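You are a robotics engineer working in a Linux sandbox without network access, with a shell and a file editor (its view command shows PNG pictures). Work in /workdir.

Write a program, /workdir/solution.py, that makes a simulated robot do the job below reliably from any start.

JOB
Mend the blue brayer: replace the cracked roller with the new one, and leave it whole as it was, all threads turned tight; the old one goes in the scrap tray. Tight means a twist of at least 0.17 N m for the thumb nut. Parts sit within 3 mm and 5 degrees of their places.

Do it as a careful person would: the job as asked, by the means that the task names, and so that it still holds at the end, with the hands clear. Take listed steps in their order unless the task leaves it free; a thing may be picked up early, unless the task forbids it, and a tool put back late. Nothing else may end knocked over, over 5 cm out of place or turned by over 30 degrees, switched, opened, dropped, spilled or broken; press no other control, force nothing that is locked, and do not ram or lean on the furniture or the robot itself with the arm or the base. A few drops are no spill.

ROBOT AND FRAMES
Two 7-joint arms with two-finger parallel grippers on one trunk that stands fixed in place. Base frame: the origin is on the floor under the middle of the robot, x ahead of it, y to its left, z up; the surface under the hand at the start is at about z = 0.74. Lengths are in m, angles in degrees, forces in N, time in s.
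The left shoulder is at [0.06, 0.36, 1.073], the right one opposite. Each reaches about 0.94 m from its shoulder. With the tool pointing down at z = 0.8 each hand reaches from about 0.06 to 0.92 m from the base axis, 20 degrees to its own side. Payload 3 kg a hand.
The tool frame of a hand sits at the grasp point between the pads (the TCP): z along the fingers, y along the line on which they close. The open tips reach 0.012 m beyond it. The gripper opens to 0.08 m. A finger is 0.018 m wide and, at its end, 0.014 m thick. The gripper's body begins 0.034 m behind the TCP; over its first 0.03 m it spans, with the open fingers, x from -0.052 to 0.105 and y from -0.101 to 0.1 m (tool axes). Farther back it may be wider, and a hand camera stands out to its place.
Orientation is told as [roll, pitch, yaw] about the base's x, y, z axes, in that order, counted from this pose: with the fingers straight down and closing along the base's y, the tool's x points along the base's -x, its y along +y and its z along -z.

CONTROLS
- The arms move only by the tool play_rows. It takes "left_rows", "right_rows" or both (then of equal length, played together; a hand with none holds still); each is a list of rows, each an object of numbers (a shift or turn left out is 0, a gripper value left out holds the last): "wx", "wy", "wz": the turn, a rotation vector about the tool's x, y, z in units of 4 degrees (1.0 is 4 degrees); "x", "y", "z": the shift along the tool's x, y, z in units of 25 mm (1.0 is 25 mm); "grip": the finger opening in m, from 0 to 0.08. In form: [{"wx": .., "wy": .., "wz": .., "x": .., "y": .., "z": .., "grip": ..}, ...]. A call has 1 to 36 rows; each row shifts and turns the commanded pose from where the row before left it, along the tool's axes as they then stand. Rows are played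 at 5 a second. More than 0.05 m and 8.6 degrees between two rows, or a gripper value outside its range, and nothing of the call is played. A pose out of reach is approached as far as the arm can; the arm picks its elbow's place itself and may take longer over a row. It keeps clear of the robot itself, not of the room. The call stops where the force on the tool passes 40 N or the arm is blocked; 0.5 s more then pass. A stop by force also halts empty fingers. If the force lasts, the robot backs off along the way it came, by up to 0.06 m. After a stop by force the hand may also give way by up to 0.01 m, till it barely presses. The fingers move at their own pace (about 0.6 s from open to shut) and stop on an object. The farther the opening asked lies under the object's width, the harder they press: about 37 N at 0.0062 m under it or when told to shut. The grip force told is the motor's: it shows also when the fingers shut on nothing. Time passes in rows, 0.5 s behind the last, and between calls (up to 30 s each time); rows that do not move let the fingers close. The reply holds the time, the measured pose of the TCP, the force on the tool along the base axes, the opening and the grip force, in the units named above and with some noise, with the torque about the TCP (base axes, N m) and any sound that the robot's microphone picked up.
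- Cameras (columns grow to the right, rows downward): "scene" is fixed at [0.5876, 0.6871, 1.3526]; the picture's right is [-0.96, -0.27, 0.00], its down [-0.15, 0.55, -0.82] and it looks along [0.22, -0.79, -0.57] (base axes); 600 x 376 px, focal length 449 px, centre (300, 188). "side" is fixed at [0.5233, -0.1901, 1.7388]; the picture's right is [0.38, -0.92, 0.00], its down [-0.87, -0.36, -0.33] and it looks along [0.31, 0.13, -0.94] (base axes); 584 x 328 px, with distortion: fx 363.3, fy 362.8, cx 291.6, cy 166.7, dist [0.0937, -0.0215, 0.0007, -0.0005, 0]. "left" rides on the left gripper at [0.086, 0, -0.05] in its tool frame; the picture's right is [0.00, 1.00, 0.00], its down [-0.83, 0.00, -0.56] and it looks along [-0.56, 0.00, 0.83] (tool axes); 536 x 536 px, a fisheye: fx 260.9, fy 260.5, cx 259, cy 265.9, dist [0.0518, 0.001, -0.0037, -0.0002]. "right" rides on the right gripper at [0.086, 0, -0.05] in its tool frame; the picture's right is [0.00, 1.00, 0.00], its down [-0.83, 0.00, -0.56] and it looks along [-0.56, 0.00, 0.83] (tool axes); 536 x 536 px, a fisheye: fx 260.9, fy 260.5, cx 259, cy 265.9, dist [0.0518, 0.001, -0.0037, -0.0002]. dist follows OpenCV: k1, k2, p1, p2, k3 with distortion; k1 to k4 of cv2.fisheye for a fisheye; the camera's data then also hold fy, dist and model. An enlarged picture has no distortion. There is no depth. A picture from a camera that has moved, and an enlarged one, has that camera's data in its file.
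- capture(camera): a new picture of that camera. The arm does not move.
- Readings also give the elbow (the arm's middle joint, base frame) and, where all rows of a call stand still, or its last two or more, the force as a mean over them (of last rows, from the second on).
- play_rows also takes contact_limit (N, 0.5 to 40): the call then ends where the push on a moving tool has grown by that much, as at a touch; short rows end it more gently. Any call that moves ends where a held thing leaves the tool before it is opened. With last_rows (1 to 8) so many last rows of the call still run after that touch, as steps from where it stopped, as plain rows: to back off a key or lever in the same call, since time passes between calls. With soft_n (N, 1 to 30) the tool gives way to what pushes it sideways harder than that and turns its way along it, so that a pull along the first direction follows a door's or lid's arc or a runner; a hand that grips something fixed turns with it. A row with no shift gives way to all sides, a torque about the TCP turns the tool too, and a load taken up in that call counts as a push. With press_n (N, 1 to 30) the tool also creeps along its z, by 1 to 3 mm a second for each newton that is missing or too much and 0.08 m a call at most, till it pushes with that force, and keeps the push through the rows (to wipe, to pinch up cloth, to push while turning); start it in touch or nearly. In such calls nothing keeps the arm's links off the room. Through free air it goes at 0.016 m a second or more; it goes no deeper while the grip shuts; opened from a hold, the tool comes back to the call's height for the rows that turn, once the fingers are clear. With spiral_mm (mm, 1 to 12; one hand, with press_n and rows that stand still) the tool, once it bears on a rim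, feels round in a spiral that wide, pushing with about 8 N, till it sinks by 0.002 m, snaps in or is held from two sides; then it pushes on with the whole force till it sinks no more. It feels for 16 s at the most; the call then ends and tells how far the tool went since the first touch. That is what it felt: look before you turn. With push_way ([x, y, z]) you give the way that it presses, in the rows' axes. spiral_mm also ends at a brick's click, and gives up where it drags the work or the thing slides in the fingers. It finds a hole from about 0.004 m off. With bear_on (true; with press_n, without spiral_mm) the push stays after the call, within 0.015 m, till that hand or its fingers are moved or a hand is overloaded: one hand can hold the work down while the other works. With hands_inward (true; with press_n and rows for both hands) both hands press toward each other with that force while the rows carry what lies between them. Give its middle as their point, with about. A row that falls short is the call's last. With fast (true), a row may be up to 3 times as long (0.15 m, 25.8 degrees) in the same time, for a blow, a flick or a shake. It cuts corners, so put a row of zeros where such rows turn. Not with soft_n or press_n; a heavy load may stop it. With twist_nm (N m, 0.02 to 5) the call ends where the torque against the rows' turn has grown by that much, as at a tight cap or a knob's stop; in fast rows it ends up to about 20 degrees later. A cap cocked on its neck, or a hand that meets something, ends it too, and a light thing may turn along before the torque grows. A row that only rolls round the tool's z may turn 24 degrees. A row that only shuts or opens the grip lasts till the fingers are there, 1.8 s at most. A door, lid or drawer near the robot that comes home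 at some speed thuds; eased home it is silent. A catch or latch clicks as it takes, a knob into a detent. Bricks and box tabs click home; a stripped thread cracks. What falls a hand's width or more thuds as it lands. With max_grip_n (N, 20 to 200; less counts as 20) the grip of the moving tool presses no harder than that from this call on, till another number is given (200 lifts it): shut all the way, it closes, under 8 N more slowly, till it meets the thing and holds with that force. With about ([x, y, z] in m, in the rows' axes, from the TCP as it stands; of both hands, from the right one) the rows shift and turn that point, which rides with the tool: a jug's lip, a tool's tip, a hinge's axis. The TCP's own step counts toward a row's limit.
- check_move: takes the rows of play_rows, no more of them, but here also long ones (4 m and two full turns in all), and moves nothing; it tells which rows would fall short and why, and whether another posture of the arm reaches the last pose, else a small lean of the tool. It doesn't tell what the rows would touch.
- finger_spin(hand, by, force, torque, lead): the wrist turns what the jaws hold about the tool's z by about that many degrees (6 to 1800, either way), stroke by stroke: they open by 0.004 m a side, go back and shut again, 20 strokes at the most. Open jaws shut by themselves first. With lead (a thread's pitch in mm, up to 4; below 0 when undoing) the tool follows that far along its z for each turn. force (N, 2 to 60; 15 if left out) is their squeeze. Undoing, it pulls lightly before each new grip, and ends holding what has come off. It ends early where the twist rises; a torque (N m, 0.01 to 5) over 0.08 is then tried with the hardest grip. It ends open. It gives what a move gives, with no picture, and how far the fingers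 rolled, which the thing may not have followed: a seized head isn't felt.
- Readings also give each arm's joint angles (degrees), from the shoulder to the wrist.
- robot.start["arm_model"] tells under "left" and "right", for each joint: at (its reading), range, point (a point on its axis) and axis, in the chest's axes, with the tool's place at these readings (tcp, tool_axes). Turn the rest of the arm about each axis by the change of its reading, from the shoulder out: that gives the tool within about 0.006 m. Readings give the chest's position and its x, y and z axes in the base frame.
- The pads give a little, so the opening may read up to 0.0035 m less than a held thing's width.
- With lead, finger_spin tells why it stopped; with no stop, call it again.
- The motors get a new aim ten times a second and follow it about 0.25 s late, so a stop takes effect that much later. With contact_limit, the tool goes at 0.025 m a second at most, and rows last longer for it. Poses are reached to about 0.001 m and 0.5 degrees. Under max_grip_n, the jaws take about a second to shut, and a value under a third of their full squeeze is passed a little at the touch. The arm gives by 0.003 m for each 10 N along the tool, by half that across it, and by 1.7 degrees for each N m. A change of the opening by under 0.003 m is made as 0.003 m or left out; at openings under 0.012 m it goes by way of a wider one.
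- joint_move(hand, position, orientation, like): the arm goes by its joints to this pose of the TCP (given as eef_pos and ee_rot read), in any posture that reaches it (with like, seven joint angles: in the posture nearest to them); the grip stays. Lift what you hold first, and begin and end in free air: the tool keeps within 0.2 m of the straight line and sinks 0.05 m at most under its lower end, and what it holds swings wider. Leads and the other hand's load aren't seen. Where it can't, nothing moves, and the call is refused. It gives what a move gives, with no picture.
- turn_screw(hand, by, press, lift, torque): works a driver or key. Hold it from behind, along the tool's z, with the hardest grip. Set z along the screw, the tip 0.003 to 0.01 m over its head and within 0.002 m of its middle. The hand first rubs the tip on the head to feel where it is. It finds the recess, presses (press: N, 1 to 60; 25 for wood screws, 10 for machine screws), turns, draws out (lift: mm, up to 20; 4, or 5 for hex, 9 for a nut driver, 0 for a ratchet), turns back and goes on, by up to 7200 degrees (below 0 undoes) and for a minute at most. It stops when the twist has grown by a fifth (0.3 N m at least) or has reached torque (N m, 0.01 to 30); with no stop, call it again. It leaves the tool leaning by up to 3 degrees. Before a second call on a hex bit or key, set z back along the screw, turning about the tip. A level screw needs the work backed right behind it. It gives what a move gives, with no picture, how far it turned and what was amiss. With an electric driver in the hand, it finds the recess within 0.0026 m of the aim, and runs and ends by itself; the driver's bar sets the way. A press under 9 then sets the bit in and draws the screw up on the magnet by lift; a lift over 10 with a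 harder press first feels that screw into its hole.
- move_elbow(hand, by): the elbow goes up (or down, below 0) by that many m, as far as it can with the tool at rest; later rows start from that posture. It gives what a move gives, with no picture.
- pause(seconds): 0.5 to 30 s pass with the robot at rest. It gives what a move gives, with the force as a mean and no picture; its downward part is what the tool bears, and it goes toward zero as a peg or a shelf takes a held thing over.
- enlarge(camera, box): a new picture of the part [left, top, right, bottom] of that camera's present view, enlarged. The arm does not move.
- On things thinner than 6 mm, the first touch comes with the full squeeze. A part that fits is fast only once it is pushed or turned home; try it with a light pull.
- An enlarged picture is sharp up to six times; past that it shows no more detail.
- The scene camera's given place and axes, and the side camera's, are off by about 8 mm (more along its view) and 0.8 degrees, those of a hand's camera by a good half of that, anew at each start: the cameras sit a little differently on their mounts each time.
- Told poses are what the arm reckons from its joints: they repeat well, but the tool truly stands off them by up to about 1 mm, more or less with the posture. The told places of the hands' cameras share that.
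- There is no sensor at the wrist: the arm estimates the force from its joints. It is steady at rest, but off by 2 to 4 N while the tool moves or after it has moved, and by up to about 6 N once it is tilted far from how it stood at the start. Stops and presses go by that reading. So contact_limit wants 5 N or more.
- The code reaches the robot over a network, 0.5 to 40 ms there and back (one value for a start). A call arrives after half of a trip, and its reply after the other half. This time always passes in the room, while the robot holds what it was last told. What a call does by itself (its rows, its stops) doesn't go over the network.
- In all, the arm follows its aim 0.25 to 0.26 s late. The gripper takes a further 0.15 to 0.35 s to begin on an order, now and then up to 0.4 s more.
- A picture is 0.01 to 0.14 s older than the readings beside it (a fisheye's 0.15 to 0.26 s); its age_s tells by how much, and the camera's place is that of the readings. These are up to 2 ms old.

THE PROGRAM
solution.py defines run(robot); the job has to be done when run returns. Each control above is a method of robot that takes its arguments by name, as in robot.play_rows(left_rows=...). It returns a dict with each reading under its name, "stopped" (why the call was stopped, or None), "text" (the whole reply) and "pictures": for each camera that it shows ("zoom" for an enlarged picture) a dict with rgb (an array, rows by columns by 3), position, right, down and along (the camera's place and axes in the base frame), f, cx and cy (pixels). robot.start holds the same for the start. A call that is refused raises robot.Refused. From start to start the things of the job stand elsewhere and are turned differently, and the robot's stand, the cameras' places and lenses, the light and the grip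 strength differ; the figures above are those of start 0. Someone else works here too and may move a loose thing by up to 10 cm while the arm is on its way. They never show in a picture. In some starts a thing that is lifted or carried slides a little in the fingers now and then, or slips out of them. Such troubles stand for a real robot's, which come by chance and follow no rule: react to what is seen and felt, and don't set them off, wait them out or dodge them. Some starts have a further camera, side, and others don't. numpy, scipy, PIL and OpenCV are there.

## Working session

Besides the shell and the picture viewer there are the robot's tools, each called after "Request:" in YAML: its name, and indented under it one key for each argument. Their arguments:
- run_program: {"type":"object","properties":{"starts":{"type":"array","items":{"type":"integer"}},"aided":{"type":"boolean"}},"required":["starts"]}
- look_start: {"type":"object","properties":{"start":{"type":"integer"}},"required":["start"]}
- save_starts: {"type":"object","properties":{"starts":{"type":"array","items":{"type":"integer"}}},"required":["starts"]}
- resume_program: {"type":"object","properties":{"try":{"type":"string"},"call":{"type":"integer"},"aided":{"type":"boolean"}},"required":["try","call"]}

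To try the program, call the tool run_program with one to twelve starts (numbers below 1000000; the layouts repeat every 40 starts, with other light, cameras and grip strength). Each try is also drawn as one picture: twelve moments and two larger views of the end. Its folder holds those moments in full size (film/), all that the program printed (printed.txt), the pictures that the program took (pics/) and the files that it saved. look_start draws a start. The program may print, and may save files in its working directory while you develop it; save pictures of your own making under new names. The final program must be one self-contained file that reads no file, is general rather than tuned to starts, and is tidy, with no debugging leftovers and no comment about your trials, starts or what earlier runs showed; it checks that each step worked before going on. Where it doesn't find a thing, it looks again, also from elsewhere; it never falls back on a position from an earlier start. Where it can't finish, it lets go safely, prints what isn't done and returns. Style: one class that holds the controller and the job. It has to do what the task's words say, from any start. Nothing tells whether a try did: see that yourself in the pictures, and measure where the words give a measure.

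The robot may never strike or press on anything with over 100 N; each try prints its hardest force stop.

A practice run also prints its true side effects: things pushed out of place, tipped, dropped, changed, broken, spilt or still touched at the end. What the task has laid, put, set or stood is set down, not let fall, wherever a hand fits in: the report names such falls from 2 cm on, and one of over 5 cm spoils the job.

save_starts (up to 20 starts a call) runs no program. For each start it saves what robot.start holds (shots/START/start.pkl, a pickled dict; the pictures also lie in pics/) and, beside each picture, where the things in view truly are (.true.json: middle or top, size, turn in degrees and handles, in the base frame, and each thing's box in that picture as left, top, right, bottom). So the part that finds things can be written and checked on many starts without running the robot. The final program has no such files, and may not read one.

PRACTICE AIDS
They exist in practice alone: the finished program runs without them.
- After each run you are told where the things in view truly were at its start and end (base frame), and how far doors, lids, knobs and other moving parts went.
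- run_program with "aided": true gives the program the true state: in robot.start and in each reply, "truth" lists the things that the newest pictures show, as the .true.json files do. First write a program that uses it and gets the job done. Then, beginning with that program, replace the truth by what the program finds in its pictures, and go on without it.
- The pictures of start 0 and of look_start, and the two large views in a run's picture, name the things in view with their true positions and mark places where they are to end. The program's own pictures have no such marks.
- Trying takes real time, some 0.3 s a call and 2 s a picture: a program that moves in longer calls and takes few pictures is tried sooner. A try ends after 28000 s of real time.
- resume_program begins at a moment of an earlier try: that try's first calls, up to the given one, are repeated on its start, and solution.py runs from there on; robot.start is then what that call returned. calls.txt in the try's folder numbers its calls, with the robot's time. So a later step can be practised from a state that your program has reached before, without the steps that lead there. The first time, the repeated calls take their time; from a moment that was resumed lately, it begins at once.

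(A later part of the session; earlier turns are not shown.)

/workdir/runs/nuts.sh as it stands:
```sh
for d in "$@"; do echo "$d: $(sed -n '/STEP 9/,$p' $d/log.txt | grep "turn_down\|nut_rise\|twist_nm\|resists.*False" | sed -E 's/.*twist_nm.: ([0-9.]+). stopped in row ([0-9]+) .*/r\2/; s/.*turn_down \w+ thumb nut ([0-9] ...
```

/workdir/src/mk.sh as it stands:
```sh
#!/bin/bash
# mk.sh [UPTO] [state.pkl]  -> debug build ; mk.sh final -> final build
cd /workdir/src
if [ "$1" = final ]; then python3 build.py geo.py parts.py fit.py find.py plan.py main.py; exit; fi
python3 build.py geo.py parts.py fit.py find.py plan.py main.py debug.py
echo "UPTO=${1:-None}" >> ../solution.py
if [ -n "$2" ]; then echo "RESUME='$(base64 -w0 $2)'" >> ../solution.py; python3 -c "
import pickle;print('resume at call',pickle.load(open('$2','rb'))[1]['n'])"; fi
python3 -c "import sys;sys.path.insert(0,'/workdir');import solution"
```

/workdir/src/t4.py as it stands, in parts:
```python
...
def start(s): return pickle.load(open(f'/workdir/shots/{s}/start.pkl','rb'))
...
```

```bash
cd /workdir/src && ./mk.sh final && cmp /workdir/solution.py old/solution_final_b.py && echo SAME
cd /workdir/runs; for s in 540 543; do echo == $s; grep -n "STEP" 052_start$s/log.txt | cut -c1-50 | tr '\n' ';' | sed 's/=========== //g'; echo; python3 - <<EOF
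import difflib
def rd(d):
    L=[l.split() for l in open(d+'_start$s/calls.txt')]
    t=[0]+[float(l[1]) for l in L]
    return [(l[3],b-a,int(l[0]),b) for l,a,b in zip(L,t,t[1:])]
A,B=rd('051'),rd('052')
sm=difflib.SequenceMatcher(None,[a[0] for a in A],[b[0] for b in B],autojunk=False)
for op,i1,i2,j1,j2 in sm.get_opcodes():
    if op!='equal': print(op,'051:',i1+1,i2,'052:',j1+1,j2,[(a[0][:4],round(a[1],1)) for a in A[i1:i2]][:12],'|',[(a[0][:4],round(a[1],1)) for a in B[j1:j2]][:12])
EOF
done; ls 051_start540/pics | head -5; ls 051_start540/pics | wc -l
```

```text
SAME
== 540
1:   0    0.0 STEP 0 cpu 1 [22.1, -5.2;19:  50   82.5 STEP 1 cpu 22 [-9.1, 12;49: 110  169.7 STEP 2 cpu 34 [6.2, 63.;72: 183  322.4 STEP 3 cpu 38 [6.2, 63.;95: 257  478.9 STEP 4 cpu 42 [6.2, 63.;108: 284  529.4 STEP 5 cpu 45 [3.3, 57;140: 340  639.5 STEP 6 cpu 80 [3.9, 56;146: 349  653.4 STEP 7 cpu 81 [2.0, 66;164: 382  694.2 STEP 8 cpu 82 [2.0, 66;184: 416  742.6 STEP 9 cpu 84 [2.0, 65;222: 504  921.8 STEP 10 cpu 87 [2.2, 6;258: 588 1099.9 STEP 11 cpu 89 [2.3, 6;259: 591 1107.7 STEP 12 cpu 89 [-0.9, ;
delete 051: 66 66 052: 66 65 [('play', 11.0)] | []
insert 051: 70 69 052: 69 70 [] | [('play', 0.9), ('play', 0.7)]
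delete 051: 115 116 052: 116 115 [('play', 1.1), ('play', 0.7)] | []
delete 051: 300 300 052: 299 298 [('enla', 0.0)] | []
delete 051: 309 309 052: 307 306 [('enla', 0.0)] | []
insert 051: 312 311 052: 309 309 [] | [('join', 1.2)]
delete 051: 313 314 052: 311 310 [('paus', 1.0), ('enla', 0.0)] | []
delete 051: 353 354 052: 349 348 [('paus', 1.0), ('enla', 0.0)] | []
delete 051: 356 359 052: 350 349 [('paus', 1.1), ('capt', 0.0), ('paus', 2.3), ('enla', 0.0)] | []
delete 051: 363 363 052: 353 352 [('play', 0.8)] | []
delete 051: 376 376 052: 365 364 [('play', 1.4)] | []
delete 051: 407 407 052: 395 394 [('play', 0.7)] | []
insert 051: 420 419 052: 407 410 [] | [('play', 1.2), ('play', 0.7), ('play', 0.7), ('play', 1.1)]
delete 051: 504 505 052: 495 494 [('play', 2.5), ('play', 2.1)] | []
delete 051: 523 527 052: 512 511 [('play', 1.1), ('play', 11.7), ('play', 0.7), ('play', 0.7), ('play', 0.7)] | []
insert 051: 530 529 052: 514 514 [] | [('play', 1.0)]
delete 051: 605 615 052: 590 589 [('paus', 1.0), ('enla', 0.0), ('play', 3.1), ('play', 0.8), ('play', 2.8), ('play', 0.8), ('play', 2.5), ('play', 0.8), ('play', 1.1), ('play', 1.3), ('play', 5.4)] | []
== 543
1:   0    0.0 STEP 0 cpu 1 [25.0, -3.1;19:  50   83.4 STEP 1 cpu 22 [-9.1, 12;58: 114  191.0 STEP 2 cpu 38 [4.3, 57.;80: 187  346.0 STEP 3 cpu 42 [4.3, 57.;103: 261  496.1 STEP 4 cpu 47 [4.3, 57;118: 286  544.9 STEP 5 cpu 51 [1.1, 51;191: 404  753.7 STEP 6 cpu 128 [23.0, ;197: 413  770.1 STEP 7 cpu 129 [5.7, 5;214: 442  808.5 STEP 8 cpu 131 [5.8, 5;233: 475  856.3 STEP 9 cpu 134 [5.7, 5;271: 561 1046.5 STEP 10 cpu 136 [5.5, ;309: 646 1215.2 STEP 11 cpu 138 [5.5, ;310: 649 1222.9 STEP 12 cpu 138 [2.5, ;
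delete 051: 71 73 052: 71 70 [('play', 3.1), ('play', 1.7), ('play', 15.9)] | []
delete 051: 110 110 052: 107 106 [('join', 1.2)] | []
delete 051: 182 197 052: 178 177 [('play', 0.7), ('play', 1.3), ('play', 2.1), ('play', 1.2), ('play', 1.3), ('play', 1.4), ('play', 4.1), ('play', 3.3), ('paus', 1.0), ('capt', 0.0), ('paus', 1.6), ('enla', 0.1)] | []
delete 051: 208 224 052: 188 187 [('play', 0.9), ('play', 0.7), ('play', 0.8), ('play', 1.5), ('play', 1.1), ('play', 1.4), ('paus', 1.0), ('enla', 0.0), ('play', 2.1), ('play', 3.8), ('paus', 1.0), ('enla', 0.0)] | []
delete 051: 317 318 052: 280 279 [('play', 0.9), ('play', 1.5)] | []
insert 051: 323 322 052: 284 284 [] | [('join', 1.3)]
replace 051: 339 339 052: 301 328 [('join', 1.4)] | [('paus', 1.1), ('capt', 0.0), ('paus', 7.8), ('enla', 0.0), ('paus', 1.5), ('enla', 0.0), ('paus', 1.5), ('enla', 0.0), ('paus', 1.6), ('enla', 0.0), ('paus', 1.9), ('enla', 0.1)]
insert 051: 353 352 052: 342 369 [] | [('enla', 0.1), ('play', 31.7), ('play', 3.6), ('paus', 1.0), ('enla', 0.0), ('paus', 1.5), ('enla', 0.0), ('play', 2.0), ('play', 5.7), ('play', 1.3), ('paus', 1.1), ('enla', 0.0)]
insert 051: 372 371 052: 389 389 [] | [('enla', 0.0)]
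insert 051: 407 406 052: 425 425 [] | [('play', 0.7)]
delete 051: 414 414 052: 433 432 [('play', 0.7)] | []
delete 051: 419 419 052: 437 436 [('play', 1.2)] | []
delete 051: 431 432 052: 448 447 [('play', 0.9), ('play', 0.8)] | []
delete 051: 472 473 052: 487 486 [('play', 0.7), ('play', 0.7)] | []
delete 051: 476 477 052: 489 488 [('play', 0.9), ('play', 0.7)] | []
delete 051: 626 629 052: 637 636 [('play', 3.1), ('play', 3.7), ('play', 2.8), ('play', 2.7)] | []
000_left.json
000_left.png
000_right.json
000_right.png
000_scene.json
242
```

```bash
cd /workdir/runs; bash nuts.sh 052_start540 052_start543; grep -l "40 N\|passed" 0[45]*_start*/log.txt 2>/dev/null | head -20; grep -h " ! " 0[45]*_start*/log.txt | grep -iv "twist_nm\|contact_limit\|spiral" | cut -c1-260 | head -30
```

```text
052_start540: n60 x7 n38 x7 n14 x6 n04 r2 r2 r2 f66 x7 f42 x7 f17 x7 f05 r2 r2 r2  | first n 0.0005 f 0.0004 
052_start543: n65 x7 n41 x7 n17 x7 n07 r3 r3 r3 f63 x7 f40 x7 f16 x5 f04 r2 r2 r2  | first n 0.0004 f 0.0008 
041_start480/log.txt
041_start511/log.txt
  60  104.1   ! {} stopped in row 7 (right hand): the held thing left the tool; the commanded pose is now the measured one ['stopped in row 7 (right hand): the held thing left the tool; the commanded pose is now the measured one'] F [0.2, 0.8, -1.3] [1.0, -1.4
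 350  596.9   ! {} stopped in row 5 (right hand): the held thing left the tool; the commanded pose is now the measured one ['stopped in row 5 (right hand): the held thing left the tool; the commanded pose is now the measured one'] F [0.1, 0.5, -1.7] [2.2, -0.7
 176  310.1   ! {} stopped in row 5 (right hand): the held thing left the tool; the commanded pose is now the measured one ['stopped in row 5 (right hand): the held thing left the tool; the commanded pose is now the measured one'] F [1.0, 0.4, -1.6] [-0.4, 1.6
 147  268.7   ! {} stopped in row 20 (right hand): the force on the tool passed its limit at 181 N (the readings are from after the stop); the commanded pose is now the measured one ['stopped in row 20 (right hand): the force on the tool passed its limit at 18
 149  271.8   ! {} stopped in row 5 (right hand): the force on the tool passed its limit at 40 N (the readings are from after the stop); the commanded pose is now the measured one ['stopped in row 5 (right hand): the force on the tool passed its limit at 40 N 
```

```bash
cd /workdir/runs; python3 - <<'EOF'
def rd(d):
    L=[l.split() for l in open(d+'/calls.txt')]
    t=[0]+[float(l[1]) for l in L]
    return [(l[3],b-a,int(l[0]),b) for l,a,b in zip(L,t,t[1:])]
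def show(d,a,b):
    print(d,' '.join('%d:%s%.1f'%(x[2],x[0][:2].upper() if x[0]!='play_rows' else '',x[1]) for x in rd(d)[a-1:b]));print()
show('051_start540',430,642)
show('052_start540',416,616)
show('051_start543',160,235)
show('052_start543',160,200)
show('051_start543',600,667)
EOF
ls 051_start540/pics | grep png | tail -30 | tr '\n' ' '; grep -n "passed" -B12 -A6 041_start480/log.txt 041_start511/log.txt | cut -c1-220 | head -70
```

```text
051_start540 430:0.9 431:0.7 432:0.7 433:3.1 434:1.1 435:11.4 436:0.8 437:0.9 438:0.7 439:PA1.0 440:EN0.0 441:1.0 442:0.7 443:0.7 444:0.7 445:0.7 446:0.7 447:PA1.0 448:EN0.0 449:0.9 450:0.7 451:0.7 452:3.3 453:2.0 454:2.3 455:PA1.0 456:EN0.0 457:2.8 458:1.5 459:3.9 460:1.7 461:3.9 462:1.7 463:3.7 464:1.7 465:4.3 466:1.8 467:4.0 468:1.7 469:3.7 470:1.8 471:2.1 472:PA1.0 473:EN0.0 474:2.7 475:1.8 476:4.1 477:1.7 478:3.9 479:1.8 480:3.9 481:1.7 482:4.6 483:1.5 484:4.3 485:1.7 486:4.3 487:1.8 488:2.8 489:PA1.0 490:EN0.0 491:2.5 492:3.3 493:3.5 494:2.7 495:3.5 496:2.5 497:3.1 498:3.4 499:4.0 500:2.5 501:3.3 502:2.6 503:3.3 504:2.5 505:2.1 506:PA1.0 507:EN0.0 508:2.3 509:0.8 510:2.2 511:0.8 512:2.1 513:0.7 514:1.1 515:1.3 516:4.2 517:PA1.0 518:EN0.0 519:0.9 520:0.7 521:0.7 522:3.1 523:1.1 524:11.7 525:0.7 526:0.7 527:0.7 528:PA1.0 529:EN0.0 530:0.9 531:0.8 532:0.7 533:0.7 534:0.7 535:PA1.0 536:EN0.0 537:1.0 538:0.7 539:0.7 540:7.2 541:1.3 542:1.9 543:PA1.0 544:EN0.0 545:3.3 546:1.8 547:3.5 548:1.9 549:3.5 550:1.7 551:3.9 552:1.7 553:3.7 554:1.5 555:3.9 556:1.7 557:3.9 558:1.7 559:1.9 560:PA1.0 561:EN0.0 562:3.2 563:1.7 564:3.7 565:1.7 566:4.3 567:1.7 568:4.0 569:1.7 570:3.9 571:1.7 572:3.9 573:1.7 574:3.5 575:1.7 576:1.9 577:PA1.1 578:EN0.0 579:3.1 580:2.5 581:3.5 582:3.5 583:4.5 584:2.5 585:3.5 586:2.7 587:3.5 588:2.5 589:3.5 590:2.5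 591:3.3 592:2.5 593:2.0 594:PA1.0 595:EN0.0 596:3.3 597:2.7 598:3.7 599:2.5 600:3.5 601:2.5 602:3.3 603:2.5 604:1.9 605:PA1.0 606:EN0.0 607:3.1 608:0.8 609:2.8 610:0.8 611:2.5 612:0.8 613:1.1 614:1.3 615:5.4 616:1.1 617:1.3 618:1.2 619:3.9 620:4.1 621:PA1.0 622:EN0.0 623:EN0.0 624:1.1 625:0.7 626:1.4 627:3.1 628:1.1 629:3.6 630:PA1.0 631:EN0.0 632:EN0.1 633:1.0 634:0.7 635:0.7 636:1.6 637:1.3 638:1.3 639:PA1.0 640:EN0.0 641:EN0.0 642:4.5

052_start540 416:EN0.1 417:1.3 418:3.4 419:PA1.0 420:EN0.0 421:0.9 422:0.7 423:0.7 424:3.1 425:1.1 426:11.5 427:0.7 428:0.7 429:0.7 430:PA1.0 431:EN0.0 432:1.0 433:0.7 434:0.7 435:0.7 436:0.7 437:0.7 438:PA1.0 439:EN0.0 440:1.0 441:0.7 442:0.7 443:6.7 444:1.9 445:2.3 446:PA1.0 447:EN0.0 448:2.8 449:1.7 450:3.9 451:1.8 452:3.9 453:1.7 454:3.7 455:1.7 456:3.9 457:1.5 458:3.8 459:1.8 460:3.7 461:1.8 462:2.1 463:PA1.0 464:EN0.0 465:2.8 466:1.8 467:3.7 468:1.5 469:3.6 470:1.7 471:3.9 472:1.5 473:3.9 474:2.0 475:3.9 476:1.7 477:3.9 478:1.7 479:2.3 480:PA1.0 481:EN0.0 482:2.7 483:2.8 484:3.5 485:2.7 486:3.5 487:2.7 488:3.1 489:2.5 490:3.3 491:2.5 492:3.5 493:2.5 494:2.1 495:PA1.0 496:EN0.0 497:2.7 498:0.9 499:2.4 500:0.8 501:2.4 502:0.8 503:1.1 504:1.3 505:4.1 506:PA1.1 507:EN0.0 508:0.8 509:3.3 510:0.9 511:11.0 512:PA1.0 513:EN0.0 514:1.0 515:0.7 516:0.7 517:0.7 518:0.7 519:0.7 520:PA1.0 521:EN0.0 522:0.9 523:0.7 524:0.7 525:3.8 526:1.3 527:2.1 528:PA1.0 529:EN0.0 530:3.3 531:1.5 532:3.7 533:1.7 534:3.7 535:1.7 536:3.4 537:1.5 538:4.0 539:1.7 540:3.6 541:1.7 542:3.9 543:1.7 544:1.9 545:PA1.0 546:EN0.1 547:3.3 548:1.5 549:3.7 550:1.7 551:3.9 552:1.7 553:3.8 554:1.7 555:3.7 556:1.5 557:4.3 558:1.5 559:3.9 560:1.7 561:1.7 562:PA1.0 563:EN0.0 564:3.1 565:2.7 566:3.7 567:3.5 568:4.3 569:2.7 570:3.7 571:2.7 572:3.3 573:2.5 574:3.3 575:2.5 576:3.3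 577:2.5 578:1.7 579:PA1.0 580:EN0.1 581:2.9 582:0.8 583:2.4 584:0.8 585:2.2 586:0.8 587:1.4 588:1.3 589:5.4 590:1.1 591:1.3 592:1.2 593:4.1 594:3.2 595:PA1.0 596:EN0.1 597:EN0.0 598:1.0 599:0.7 600:0.7 601:3.3 602:0.9 603:3.7 604:PA1.1 605:EN0.0 606:EN0.0 607:1.1 608:0.7 609:0.7 610:1.5 611:1.1 612:1.3 613:PA1.0 614:EN0.0 615:EN0.0 616:4.5

051_start543 160:3.6 161:1.7 162:3.5 163:1.8 164:3.4 165:1.5 166:3.7 167:1.8 168:4.1 169:1.7 170:3.6 171:1.7 172:3.7 173:1.9 174:1.7 175:PA1.0 176:EN0.0 177:1.4 178:1.3 179:PA1.0 180:EN0.1 181:12.2 182:0.7 183:1.3 184:2.1 185:1.2 186:1.3 187:1.4 188:4.1 189:3.3 190:PA1.0 191:CA0.0 192:PA1.6 193:EN0.1 194:PA6.0 195:EN0.0 196:8.2 197:3.4 198:PA1.0 199:EN0.0 200:6.4 201:0.8 202:0.7 203:3.3 204:1.2 205:2.0 206:PA1.0 207:EN0.0 208:0.9 209:0.7 210:0.8 211:1.5 212:1.1 213:1.4 214:PA1.0 215:EN0.0 216:2.1 217:3.8 218:PA1.0 219:EN0.0 220:2.3 221:0.7 222:0.8 223:3.1 224:1.7 225:3.6 226:PA1.1 227:EN0.0 228:EN0.0 229:1.1 230:1.5 231:0.8 232:3.3 233:1.4 234:PA1.0 235:EN0.0

052_start543 160:3.6 161:1.7 162:3.5 163:1.5 164:3.8 165:1.7 166:3.5 167:1.8 168:3.5 169:1.7 170:1.8 171:PA1.0 172:EN0.0 173:1.4 174:1.3 175:PA1.0 176:EN0.1 177:13.1 178:PA1.1 179:EN0.0 180:0.8 181:0.8 182:0.7 183:1.5 184:1.5 185:1.3 186:PA1.0 187:EN0.1 188:3.1 189:PA1.0 190:EN0.0 191:EN0.1 192:1.1 193:0.7 194:0.8 195:3.3 196:1.4 197:PA1.0 198:EN0.0 199:2.8 200:1.7

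051_start543 600:4.3 601:1.7 602:4.2 603:1.7 604:4.3 605:1.8 606:4.3 607:1.8 608:4.1 609:1.7 610:4.7 611:1.7 612:2.3 613:PA1.1 614:EN0.0 615:3.2 616:2.7 617:4.1 618:2.8 619:3.9 620:2.8 621:3.8 622:2.7 623:3.9 624:2.6 625:3.9 626:3.1 627:3.7 628:2.8 629:2.7 630:PA1.1 631:EN0.0 632:3.1 633:1.1 634:2.5 635:1.1 636:2.6 637:1.1 638:1.4 639:1.4 640:4.9 641:1.2 642:1.3 643:1.3 644:3.9 645:3.2 646:PA1.0 647:EN0.0 648:EN0.1 649:1.0 650:0.8 651:0.7 652:3.1 653:1.2 654:2.0 655:PA1.0 656:EN0.0 657:EN0.1 658:1.0 659:0.8 660:0.7 661:1.5 662:1.4 663:1.3 664:PA1.0 665:EN0.1 666:EN0.0 667:3.2

440_zoom.png 444_zoom.png 445_zoom.png 456_zoom.png 457_zoom.png 465_zoom.png 466_zoom.png 471_zoom.png 472_zoom.png 476_zoom.png 488_zoom.png 496_zoom.png 504_zoom.png 522_zoom.png 540_zoom.png 558_zoom.png 569_zoom.png 581_zoom.png 588_zoom.png 596_zoom.png 614_zoom.png 631_zoom.png 649_zoom.png 661_zoom.png 677_zoom.png 678_zoom.png 686_zoom.png 687_zoom.png 696_zoom.png 697_zoom.png 041_start480/log.txt-218- 459  735.9   screw_down near thumb nut
041_start480/log.txt-219- 463  741.2     match brayer 1 True share [0.68] step [-0.2 -0.1 -0.   0.   0.   0.1] err[-1.3  1.3  0. ] yaw -4.0/-5.0 tilt 0
041_start480/log.txt-220- 463  741.2     match near thumb nut 1 True share [0.72] step [ 0.2  0.1  0.1 -0.   0.   0. ] err[-0.2  1.2  0.1] yaw 86.0/118.0 tilt 0
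041_start480/log.txt-221- 463  741.2    nut_rise near thumb nut -> 0.0061 gaps 0.0274 0.0318 F [-0.7, 0.2, -1.6]
041_start480/log.txt-222- 475  773.9    turn_down near thumb nut 24 -> False gaps 0.0274 0.0237 F [-0.7, 1.5, -0.7]
041_start480/log.txt-223- 478  777.2     match brayer 1 True share [0.7] step [-0.1  0.1 -0.   0.   0.  -0. ] err[-1.3  1.5  0. ] yaw -4.1/-5.0 tilt 0
041_start480/log.txt-224- 478  777.2     match near thumb nut 1 True share [0.76] step [ 0.2  0.1 -1.9 -0.   0.  -0. ] err[-0.2  1.3  0.3] yaw 85.9/112.0 tilt 0
041_start480/log.txt-225- 478  777.2    nut_rise near thumb nut -> 0.0043 gaps 0.0274 0.0318 F [0.1, 0.9, -1.9]
041_start480/log.txt-226- 490  810.2    turn_down near thumb nut 24 -> False gaps 0.0274 0.0237 F [-1.6, 2.0, 0.8]
041_start480/log.txt-227- 493  813.3     match brayer 1 True share [0.69] step [-0.1  0.2 -0.   0.  -0.  -0. ] err[-1.4  1.6 -0. ] yaw -4.1/-5.0 tilt 0
041_start480/log.txt-228- 493  813.3     match near thumb nut 1 True share [0.77] step [ 0.2  0.2 -2.1 -0.   0.  -0. ] err[-0.4  1.5  0.1] yaw 85.9/108.0 tilt 0
041_start480/log.txt-229- 493  813.3    nut_rise near thumb nut -> 0.0021 gaps 0.0274 0.0314 F [-0.1, 1.0, 0.3]
041_start480/log.txt:230: 505  856.4     ! {'twist_nm': 0.25} stopped in row 3 (right hand): the force on the tool passed its limit at 415 N (the readings are from after the stop); the commanded pose is now the measured 
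041_start480/log.txt-231- 505  856.4    turn_down near thumb nut 8 -> False gaps 0.0278 0.0 F [-0.1, 1.2, 0.3]
041_start480/log.txt-232- 508  859.3     match brayer 1 True share [0.71] step [ 1.1 -0.1 -0.   0.  -0.   0.1] err[-0.3  1.5 -0. ] yaw -4.0/-5.0 tilt 0
041_start480/log.txt-233- 508  859.3     match near thumb nut 1 True share [0.73] step [ 0.1  0.6 -1.5 -0.   0.   0. ] err[-0.7  1.2  0.7] yaw 86.0/-76.0 tilt 0
041_start480/log.txt-234- 508  859.3    nut_rise near thumb nut -> 0.0007 gaps 0.0274 0.0318 F [-1.4, 1.9, 0.2]
041_start480/log.txt-235- 510  864.6     ! {'twist_nm': 0.25} stopped in row 11 (right hand): the torque grew by the amount asked; the commanded pose is now the measured one ['stopped in row 11 (right hand): the torque g
041_start480/log.txt-236- 512  868.4     ! {'twist_nm': 0.25} stopped in row 2 (right hand): the torque grew by the amount asked; the commanded pose is now the measured one ['stopped in row 2 (right hand): the torque gre
--
041_start511/log.txt-46-  94  142.6   match near thumb nut 1 True share [0.71] step [ 0.3  0.1  0.4 -0.   0.  -0. ] err[ 0.3 -0.3  0.4] yaw 80.0/-10.0 tilt 0
041_start511/log.txt-47-  94  142.6  nut_rise near thumb nut -> 0.0004 gaps 0.0279 0.0323 F [-0.6, -0.4, -1.1]
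041_start511/log.txt-48- 103  160.6   match brayer 1 True share [0.72] step [ 0.7 -0.2 -0.  -0.   0.   0. ] err[ 0.5 -0.3 -0. ] yaw -10.0/-10.0 tilt 0
041_start511/log.txt-49- 103  160.6   match near thumb nut 1 True share [0.72] step [ 0.2  0.2  0.7 -0.   0.   0. ] err[-0.1  0.3  0.1] yaw 80.0/-17.0 tilt 0
041_start511/log.txt-50- 103  160.6  nut_rise near thumb nut -> 0.0011 gaps 0.0277 0.0315 F [0.1, -1.7, -1.3]
041_start511/log.txt-51- 142  258.3   match brayer 1 True share [0.7] step [-0. -0. -0. -0. -0.  0.] err[ 0.5 -0.3 -0. ] yaw -10.0/-9.0 tilt 0
041_start511/log.txt-52- 142  258.3   match near thumb nut 1 True share [0.73] step [ 0.3  0.4  5.  -0.   0.  -0. ] err[-0.4  0.4  0.1] yaw 80.0/-13.0 tilt 0
041_start511/log.txt-53- 142  258.3  nut_rise near thumb nut -> 0.0061 gaps 0.0277 0.0319 F [0.5, -0.8, 0.6]
041_start511/log.txt-54- 144  261.0   ease right [ 626.3 -172.1  810.3][-180.     0.1 -100. ] -> 0.0006 gaps 0.0277 0.0241 F [0.5, -0.7, -2.4]
041_start511/log.txt-55- 146  262.0  lift_off near thumb nut -> True gaps 0.0277 0.0241 F [0.6, -0.7, -2.4]
041_start511/log.txt-56- 146  262.0 set_aside near thumb nut [Way(right,)]
041_start511/log.txt-57- 146  262.0  lay [ 595. -370.  740.][0. 0. 0.]
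041_start511/log.txt:58: 147  268.7   ! {} stopped in row 20 (right hand): the force on the tool passed its limit at 181 N (the readings are from after the stop); the commanded pose is now the measured one ['stopped in r
041_start511/log.txt:59: 149  271.8   ! {} stopped in row 5 (right hand): the force on the tool passed its limit at 40 N (the readings are from after the stop); the commanded pose is now the measured one ['stopped in row
041_start511/log.txt-60- 153  275.3   match near thumb nut 1 False share [0.21, 0.25] step [-0.  0. -0.  0. -0. -0.] err[  1.6 -19.   12.7] yaw 0.2/-88.0 tilt 0
041_start511/log.txt-61- 156  277.8   steer miss 3 [-0.7  0.1 -2.7 -0.1 -0.1 -0.2]
041_start511/log.txt-62- 157  278.9    ! {'contact_limit': 9} stopped in row 3 (right hand): the force on the tool changed by as much as was asked; the commanded pose now lies on the row's line, as far along as the tool 
041_start511/log.txt-63- 158  280.0    ! {'contact_limit': 9} stopped in row 3 (right hand): the force on the tool changed by as much as was asked; the commanded pose now lies on the row's line, as far along as the tool 
041_start511/log.txt-64- 158  280.0   ease right [ 594.8 -369.4  753.8][-180.     0.1  180. ] -> 0.0142 gaps 0.0276 0.0255 F [0.5, 0.2, -0.1]
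041_start511/log.txt-65- 162  283.5   match near thumb nut 1 False share [0.07, 0.08] step [0. 0. 0. 0. 0. 0.] err[  2. -19.   0.] yaw 0.0/-88.0 tilt 0
```

```bash
cd /workdir; cat > solution.py <<'EOF'
def run(robot):
    print([l[:200] for l in robot.start["text"].split("\n") if "stop" in l])
EOF
```

```text
(no output)
```

Request:
resume_program:
  try: "051_start543"
  call: 400
  aided: true

```text
start 543: the program ran to its end; ended at 737 s after 0 calls; force stops 1, the hardest at 40 N; side effects: br frame is still touched; picture: runs/053_start543/film.png
truly, at the start (base frame, m): brayer frame middle [0.663, -0.11, 0.766], turned -35.0 degrees; new roller middle [0.866, -0.151, 0.762], turned 91.0 degrees; keeper plate middle [0.626, -0.163, 0.786], turned -35.0 degrees; thumb nut middle [0.598, -0.115, 0.789], turned -35.0 degrees; thumb nut middle [0.68, -0.173, 0.789], turned -35.0 degrees; cracked roller middle [0.615, -0.179, 0.77], turned -35.0 degrees; scrap top [0.71, 0.2, 0.744], turned -87.0 degrees; roller cradle middle [0.71, -0.34, 0.758], turned 0.0 degrees; scrap tray middle [0.71, 0.2, 0.755], turned -87.0 degrees
truly, at the end (base frame, m): brayer frame middle [0.645, -0.098, 0.766], turned -12.0 degrees; new roller middle [0.736, -0.465, 0.762], turned -1.0 degrees; keeper plate middle [0.615, -0.532, 0.75], turned -1.0 degrees; thumb nut middle [0.595, -0.35, 0.748], turned -97.0 degrees; thumb nut middle [0.755, -0.21, 0.748], turned -105.0 degrees; cracked roller middle [0.711, 0.201, 0.766], turned 3.0 degrees; scrap top [0.711, 0.2, 0.744], turned -87.0 degrees; roller cradle middle [0.71, -0.34, 0.758], turned 0.0 degrees; scrap tray middle [0.711, 0.2, 0.755], turned -87.0 degrees; leaflet middle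 [1.038, -0.044, 0.873], turned -95.0 degrees
['stops so far: 1, the hardest at 40 N']
```

Request:
resume_program:
  try: "051_start540"
  call: 515
  aided: true

```text
start 540: the program ran to its end; ended at 940 s after 0 calls; force stops 1, the hardest at 40 N; side effects: br frame is still touched; picture: runs/054_start540/film.png
truly, at the start (base frame, m): brayer frame middle [0.76, -0.094, 0.766], turned 31.0 degrees; new roller middle [0.899, -0.327, 0.77], turned -19.0 degrees; keeper plate middle [0.793, -0.15, 0.786], turned 31.0 degrees; thumb nut middle [0.739, -0.156, 0.789], turned 31.0 degrees; thumb nut middle [0.825, -0.105, 0.789], turned 31.0 degrees; cracked roller middle [0.803, -0.166, 0.77], turned 31.0 degrees; scrap top [0.81, 0.2, 0.744], turned -87.0 degrees; scrap tray middle [0.81, 0.2, 0.755], turned -87.0 degrees; roller cradle middle [0.886, -0.365, 0.758], turned -19.0 degrees
truly, at the end (base frame, m): brayer frame middle [0.723, -0.087, 0.766], turned -1.0 degrees; new roller middle [0.722, -0.172, 0.77], turned -1.0 degrees; keeper plate middle [0.722, -0.152, 0.786], turned -1.0 degrees; thumb nut middle [0.672, -0.128, 0.789], turned 22.0 degrees; thumb nut middle [0.674, -0.324, 0.748], turned -74.0 degrees; cracked roller middle [0.81, 0.2, 0.766], turned -177.0 degrees; scrap top [0.81, 0.2, 0.744], turned -87.0 degrees; scrap tray middle [0.81, 0.2, 0.755], turned -87.0 degrees; roller cradle middle [0.886, -0.366, 0.758], turned -19.0 degrees; leaflet middle [1.094, -0.063, 0.873], turned -87.0 degrees
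['stops so far: 1, the hardest at 40 N']
```

Request:
resume_program:
  try: "051_start543"
  call: 181
  aided: true

```text
start 543: the program ran to its end; ended at 336 s after 0 calls; force stops 1, the hardest at 40 N; side effects: br frame is still touched; picture: runs/055_start543/film.png
truly, at the start (base frame, m): brayer frame middle [0.663, -0.11, 0.766], turned -35.0 degrees; new roller middle [0.866, -0.151, 0.762], turned 91.0 degrees; keeper plate middle [0.626, -0.163, 0.786], turned -35.0 degrees; thumb nut middle [0.598, -0.115, 0.789], turned -35.0 degrees; thumb nut middle [0.68, -0.173, 0.789], turned -35.0 degrees; cracked roller middle [0.615, -0.179, 0.77], turned -35.0 degrees; scrap top [0.71, 0.2, 0.744], turned -87.0 degrees; roller cradle middle [0.71, -0.34, 0.758], turned 0.0 degrees; scrap tray middle [0.71, 0.2, 0.755], turned -87.0 degrees
truly, at the end (base frame, m): brayer frame middle [0.644, -0.099, 0.766], turned -11.0 degrees; new roller middle [0.736, -0.465, 0.762], turned -1.0 degrees; keeper plate middle [0.632, -0.162, 0.786], turned -11.0 degrees; thumb nut middle [0.601, -0.33, 0.748], turned -96.0 degrees; thumb nut middle [0.685, -0.149, 0.789], turned -11.0 degrees; cracked roller middle [0.629, -0.182, 0.771], turned -10.0 degrees; scrap top [0.71, 0.2, 0.744], turned -87.0 degrees; roller cradle middle [0.71, -0.34, 0.758], turned 0.0 degrees; scrap tray middle [0.71, 0.2, 0.755], turned -87.0 degrees; leaflet middle [1.038, -0.044, 0.873], turned -95.0 degrees
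['stops so far: 1, the hardest at 40 N', 'stopped in row 19 (right hand): the force on the tool passed its limit at 40 N (the readings are from after the stop); the commanded pose is now the measured one']
```

Request:
resume_program:
  try: "051_start543"
  call: 614
  aided: true

```text
start 543: the program ran to its end; ended at 1155 s after 0 calls; force stops 4, the hardest at 59 N; side effects: br frame is still touched; picture: runs/056_start543/film.png
truly, at the start (base frame, m): brayer frame middle [0.663, -0.11, 0.766], turned -35.0 degrees; new roller middle [0.866, -0.151, 0.762], turned 91.0 degrees; keeper plate middle [0.626, -0.163, 0.786], turned -35.0 degrees; thumb nut middle [0.598, -0.115, 0.789], turned -35.0 degrees; thumb nut middle [0.68, -0.173, 0.789], turned -35.0 degrees; cracked roller middle [0.615, -0.179, 0.77], turned -35.0 degrees; scrap top [0.71, 0.2, 0.744], turned -87.0 degrees; roller cradle middle [0.71, -0.34, 0.758], turned 0.0 degrees; scrap tray middle [0.71, 0.2, 0.755], turned -87.0 degrees
truly, at the end (base frame, m): brayer frame middle [0.645, -0.097, 0.766], turned -11.0 degrees; new roller middle [0.786, -0.468, 0.762], turned 12.0 degrees; keeper plate middle [0.59, -0.573, 0.75], turned 25.0 degrees; thumb nut middle [0.595, -0.35, 0.748], turned -97.0 degrees; thumb nut middle [0.755, -0.21, 0.748], turned -105.0 degrees; cracked roller middle [0.711, 0.201, 0.766], turned 3.0 degrees; scrap top [0.711, 0.2, 0.744], turned -87.0 degrees; roller cradle middle [0.727, -0.319, 0.758], turned -6.0 degrees; scrap tray middle [0.711, 0.2, 0.755], turned -87.0 degrees; leaflet middle [1.038, -0.044, 0.873], turned -95.0 degrees
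[]
```

Request:
resume_program:
  try: "051_start540"
  call: 490
  aided: true

```text
start 540: the program ran to its end; ended at 883 s after 0 calls; force stops 1, the hardest at 40 N; side effects: br frame is still touched; picture: runs/057_start540/film.png
truly, at the start (base frame, m): brayer frame middle [0.76, -0.094, 0.766], turned 31.0 degrees; new roller middle [0.899, -0.327, 0.77], turned -19.0 degrees; keeper plate middle [0.793, -0.15, 0.786], turned 31.0 degrees; thumb nut middle [0.739, -0.156, 0.789], turned 31.0 degrees; thumb nut middle [0.825, -0.105, 0.789], turned 31.0 degrees; cracked roller middle [0.803, -0.166, 0.77], turned 31.0 degrees; scrap top [0.81, 0.2, 0.744], turned -87.0 degrees; scrap tray middle [0.81, 0.2, 0.755], turned -87.0 degrees; roller cradle middle [0.886, -0.365, 0.758], turned -19.0 degrees
truly, at the end (base frame, m): brayer frame middle [0.723, -0.088, 0.766], turned 0.0 degrees; new roller middle [0.724, -0.172, 0.771], turned 0.0 degrees; keeper plate middle [0.723, -0.152, 0.786], turned 0.0 degrees; thumb nut middle [0.673, -0.129, 0.79], turned 49.0 degrees; thumb nut middle [0.674, -0.324, 0.748], turned -74.0 degrees; cracked roller middle [0.81, 0.2, 0.766], turned -177.0 degrees; scrap top [0.81, 0.2, 0.744], turned -87.0 degrees; scrap tray middle [0.81, 0.2, 0.755], turned -87.0 degrees; roller cradle middle [0.886, -0.366, 0.758], turned -19.0 degrees; leaflet middle [1.094, -0.063, 0.873], turned -87.0 degrees
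[]
```

```bash
cat /workdir/solution.py | head -3; cd /workdir/runs; python3 - <<'EOF'
def rd(d):
    L=[l.split() for l in open(d+'/calls.txt')]
    t=[0]+[float(l[1]) for l in L]
    return [(l[3],b-a,int(l[0]),b) for l,a,b in zip(L,t,t[1:])]
def show(d,a,b):
    print(d,' '.join('%d:%s%.1f'%(x[2],x[0][:2].upper() if x[0]!='play_rows' else '',x[1]) for x in rd(d)[a-1:b]));print()
show('051_start540',50,125)
show('051_start540',283,430)
EOF
sed -n '19,49p;108,146p' 052_start540/log.txt | grep -v match | cut -c1-150
```

```text
def run(robot):
    print([l[:200] for l in robot.start["text"].split("\n") if "stop" in l])
051_start540 50:EN0.0 51:9.5 52:5.5 53:PA1.0 54:EN0.0 55:EN0.1 56:PA1.1 57:EN0.0 58:EN0.1 59:EN0.0 60:EN0.0 61:1.2 62:0.7 63:0.7 64:3.3 65:1.7 66:11.0 67:PA1.0 68:EN0.0 69:EN0.1 70:0.8 71:1.5 72:1.5 73:1.3 74:PA1.0 75:EN0.0 76:EN0.1 77:1.2 78:3.1 79:PA1.0 80:EN0.0 81:EN0.0 82:1.2 83:0.7 84:0.7 85:3.1 86:1.3 87:3.6 88:PA1.0 89:EN0.0 90:EN0.0 91:1.1 92:0.7 93:0.7 94:1.5 95:2.0 96:1.3 97:PA1.0 98:EN0.0 99:EN0.0 100:1.5 101:3.4 102:3.9 103:PA1.0 104:EN0.0 105:2.4 106:0.7 107:0.7 108:3.1 109:1.1 110:1.1 111:3.4 112:PA1.0 113:EN0.0 114:EN0.0 115:1.1 116:0.7 117:0.7 118:3.1 119:1.3 120:PA1.0 121:EN0.0 122:3.2 123:1.5 124:3.3 125:1.7

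051_start540 283:3.5 284:1.2 285:1.3 286:30.8 287:3.7 288:2.8 289:PA1.0 290:EN0.0 291:EN0.1 292:1.0 293:0.7 294:0.7 295:3.1 296:1.8 297:13.9 298:PA1.0 299:EN0.0 300:EN0.0 301:0.9 302:0.7 303:0.7 304:1.5 305:1.1 306:1.3 307:PA1.0 308:EN0.0 309:EN0.0 310:2.0 311:4.5 312:3.5 313:PA1.0 314:EN0.0 315:PA1.1 316:EN0.0 317:0.8 318:0.7 319:0.7 320:3.1 321:1.6 322:7.2 323:PA1.0 324:EN0.0 325:EN0.0 326:EN0.1 327:EN0.0 328:3.1 329:PA1.0 330:EN0.0 331:0.8 332:0.7 333:0.7 334:1.5 335:1.6 336:1.3 337:PA1.0 338:EN0.0 339:1.6 340:PA1.0 341:EN0.0 342:EN0.0 343:EN0.1 344:EN0.0 345:1.2 346:2.9 347:PA1.0 348:EN0.0 349:2.3 350:3.1 351:1.6 352:2.1 353:PA1.0 354:EN0.0 355:2.9 356:PA1.1 357:CA0.0 358:PA2.3 359:EN0.0 360:2.7 361:PA1.0 362:EN0.0 363:0.8 364:0.7 365:0.7 366:3.3 367:1.6 368:12.9 369:0.7 370:0.8 371:0.6 372:PA1.1 373:EN0.0 374:EN0.0 375:EN0.0 376:1.4 377:0.7 378:0.7 379:1.1 380:0.8 381:0.7 382:PA1.0 383:EN0.0 384:EN0.0 385:EN0.0 386:1.2 387:0.7 388:0.7 389:1.7 390:1.2 391:1.2 392:PA1.1 393:EN0.0 394:EN0.0 395:1.5 396:3.9 397:PA1.0 398:EN0.1 399:EN0.0 400:0.9 401:0.7 402:0.7 403:3.3 404:1.1 405:19.8 406:0.7 407:0.7 408:PA1.0 409:EN0.0 410:EN0.0 411:1.1 412:0.7 413:0.7 414:0.7 415:0.7 416:0.7 417:PA1.1 418:EN0.0 419:EN0.0 420:2.3 421:1.5 422:1.3 423:PA1.1 424:EN0.0 425:EN0.0 426:1.6 427:3.3 428:PA1.0 429:EN0.0 430:0.9

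  50   82.5 =========== STEP 1 cpu 22 [-9.1, 12.8, -3.1, 121.0, 1.0, 46.3, -12.8] [4.6, 23.4, 10.9, 97.5, -5.1, 59.7, 17.4]
  50   82.5 choose_bench -> [ 724. -130.  740.][0. 0. 0.] gaps 0.08 0.08 F [0.7, -1.3, 0.7]
  50   82.5 set_aside new roller [Way(right,),Way(right,)]
  50   82.5  take new roller Way(right,[ 877.2 -318.9  778.1][-173.8  -14.6  -20.8])
  63  105.6    ease right [ 878.6 -320.8  776.8][-173.8  -14.8  -20.8] -> 0.0010 gaps 0.08 0.056 F [1.9, 1.0, 0.3]
  64  107.2   close_on right [ 878.6 -320.8  776.8][-173.8  -14.8  -20.8] -> True gaps 0.08 0.0433 F [3.2, 1.5, 0.9]
  64  107.2  take -> True
  64  107.2  lay [ 754.  -470.   761.9][0. 0. 0.]
  71  121.8   steer miss 3 [-0.3 -0.2 -0.8 -0.1 -0.2 -0.3]
  72  123.3   ease right [ 733.3 -469.7  766.2][-180.   -15.3   -0.3] -> 0.0025 gaps 0.08 0.0433 F [-1.0, 0.6, 2.7]
  77  127.6  lay -> True
  77  127.6 take brayer Way(right,[ 783.4 -133.6  796.5][180.    0.  -59.1])
  86  138.5   ease right [ 783.5 -133.5  796.5][180.  -0. -59.] -> 0.0009 gaps 0.08 0.0363 F [1.6, -0.3, -1.1]
  87  139.6  close_on right [ 783.5 -133.5  796.5][180.  -0. -59.] -> True gaps 0.08 0.0254 F [1.4, -0.1, -1.1]
  87  139.6 take -> True
  87  139.6 lay [ 724. -130.  740.][0. 0. 0.]
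  94  146.6  steer miss 3 [ 0.4  0.4  0.2  0.  -0.1  0.1]
  95  148.1  ease right [ 724.2 -133.2  793.8][180.   -0.3 -89.9] -> 0.0020 gaps 0.08 0.0254 F [0.1, -1.7, -4.7]
 100  151.6 lay -> True
 100  151.6 choose_bench -> [ 725.1 -130.3  740. ][-0.   0.   0.3] gaps 0.08 0.0364 F [0.2, -1.2, 0.5]
 109  168.1  ease left [724.5  -9.2 759.5][-180.    20.    89.7] -> 0.0004 gaps 0.0501 0.0364 F [0.2, -1.0, 0.6]
 110  169.7 close_on left [724.5  -9.2 759.5][-180.    20.    89.7] -> True gaps 0.0277 0.0364 F [0.4, -0.9, 0.4]
 110  169.7 =========== STEP 2 cpu 34 [6.2, 63.9, 27.3, 75.8, -8.4, 37.1, -66.6] [-15.0, 12.7, 3.1, 120.9, -1.2, 46.5, -11.2]
 284  529.4 =========== STEP 5 cpu 45 [3.3, 57.9, 28.6, 80.7, -7.5, 38.7, -66.7] [-11.9, 12.8, -0.2, 120.8, 0.5, 46.4, -12.5]
 284  529.4 bring cracked roller
 284  529.4  choose_bench -> [ 724.8 -130.4  740. ][-0.   0.   0.1] gaps 0.0497 0.0364 F [-1.0, -0.9, 2.7]
 284  529.4  set_aside cracked roller [Way(left,[809.  201.2 771.9][ 180.     0.  -177.2]),Way(left,[789.1 200.2 771.9][ 180.     0.  -177.2])]
 284  529.4   take cracked roller Way(right,[ 723.3 -175.1  776.1][151.2  13.2 172.9])
 294  573.5     ease right [ 721.9 -175.   776.1][151.2  13.2 172.6] -> 0.0001 gaps 0.0497 0.0564 F [-0.3, -0.6, 2.2]
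 295  575.3    close_on right [ 721.9 -175.   776.1][151.2  13.2 172.6] -> True gaps 0.0497 0.0432 F [-0.3, -0.5, 1.9]
 295  575.3   take -> True
 295  575.3   lay [754.   70.  761.9][ 0.  0. 30.]
 301  592.4    steer miss 3 [ 0.6 -0.3 -0.5  0.1  0.5 -0.1]
 302  593.9    ease right [753.4  69.4 766. ][-180.   15. -150.] -> 0.0022 gaps 0.0497 0.0432 F [-1.5, 0.2, -0.5]
 306  597.3   lay -> True
 306  597.3  take cracked roller Way(left,[734.2  65.6 768.4][ 180.    -0.  -149.8])
 308  603.5   joint_move right [4.7, 13.4, -17.4, 121.1, 5.9, 46.0, -16.4]
 309  604.7      -> None [-10.6, 12.8, -1.5, 121.1, 0.2, 46.2, -12.2] [0.6196, -0.4799, 0.9495]
 315  611.4    steer miss 3 [ 0.6 -0.3  0.  -0.  -0.1  0.1]
 316  614.5    ease left [733.7  66.  768.5][-180.    -0.1 -150.3] -> 0.0008 gaps 0.0556 0.0562 F [0.5, -2.0, 0.7]
 317  616.1   close_on left [733.7  66.  768.5][-180.    -0.1 -150.3] -> True gaps 0.0429 0.0562 F [0.5, -2.0, 0.7]
 317  616.1  take -> True
 317  616.1  scrap
 323  625.0   lay [809.  200.8 765.9][ 0.  -0.   2.8]
 330  633.0    ease left [789.5 199.7 769.9][-180.     0.1 -176.5] -> 0.0023 gaps 0.0429 0.0562 F [0.9, -1.8, 0.2]
 334  636.8   lay -> True
 334  636.8   look_closely scrap tray
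 340  639.5 =========== STEP 6 cpu 80 [3.9, 56.2, 12.7, 65.3, -12.1, 60.1, 0.8] [-10.5, 12.8, -1.6, 120.9, 0.3, 46.3, -12.3]
 340  639.5 choose_bench -> [ 723.6 -130.3  740. ][-0.  -0.  -0.2] gaps 0.0559 0.0562 F [1.1, -1.8, 0.2]
 347  648.5  steer miss 3 [ 0.3  0.3  0.7  0.2 -0.1 -0.3]
 348  651.6  ease left [724.9  -9.4 759.5][180.   20.   88.9] -> 0.0011 gaps 0.0499 0.0562 F [0.9, -0.2, -1.5]
 349  653.4 close_on left [724.9  -9.4 759.5][180.   20.   88.9] -> True gaps 0.0276 0.0562 F [1.0, -0.2, -1.7]
 349  653.4 =========== STEP 7 cpu 81 [2.0, 66.2, 33.2, 75.4, -17.4, 37.9, -62.8] [-10.5, 12.8, -1.6, 120.9, 0.3, 46.3, -12.3]
```

Request:
resume_program:
  try: "051_start540"
  call: 285
  aided: true

```text
start 540: the program ran to its end; ended at 535 s after 0 calls; force stops 1, the hardest at 40 N; side effects: none; picture: runs/058_start540/film.png
truly, at the start (base frame, m): brayer frame middle [0.76, -0.094, 0.766], turned 31.0 degrees; new roller middle [0.899, -0.327, 0.77], turned -19.0 degrees; keeper plate middle [0.793, -0.15, 0.786], turned 31.0 degrees; thumb nut middle [0.739, -0.156, 0.789], turned 31.0 degrees; thumb nut middle [0.825, -0.105, 0.789], turned 31.0 degrees; cracked roller middle [0.803, -0.166, 0.77], turned 31.0 degrees; scrap top [0.81, 0.2, 0.744], turned -87.0 degrees; scrap tray middle [0.81, 0.2, 0.755], turned -87.0 degrees; roller cradle middle [0.886, -0.365, 0.758], turned -19.0 degrees
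truly, at the end (base frame, m): brayer frame middle [0.723, -0.088, 0.766], turned 0.0 degrees; new roller middle [0.754, -0.467, 0.762], turned 0.0 degrees; keeper plate middle [0.734, -0.567, 0.75], turned 0.0 degrees; thumb nut middle [0.733, -0.345, 0.748], turned -62.0 degrees; thumb nut middle [0.674, -0.324, 0.748], turned -74.0 degrees; cracked roller middle [0.723, -0.172, 0.77], turned 0.0 degrees; scrap top [0.81, 0.2, 0.744], turned -87.0 degrees; scrap tray middle [0.81, 0.2, 0.755], turned -87.0 degrees; roller cradle middle [0.886, -0.366, 0.758], turned -19.0 degrees; leaflet middle [1.094, -0.063, 0.873], turned -87.0 degrees
['stops so far: 1, the hardest at 40 N']
```

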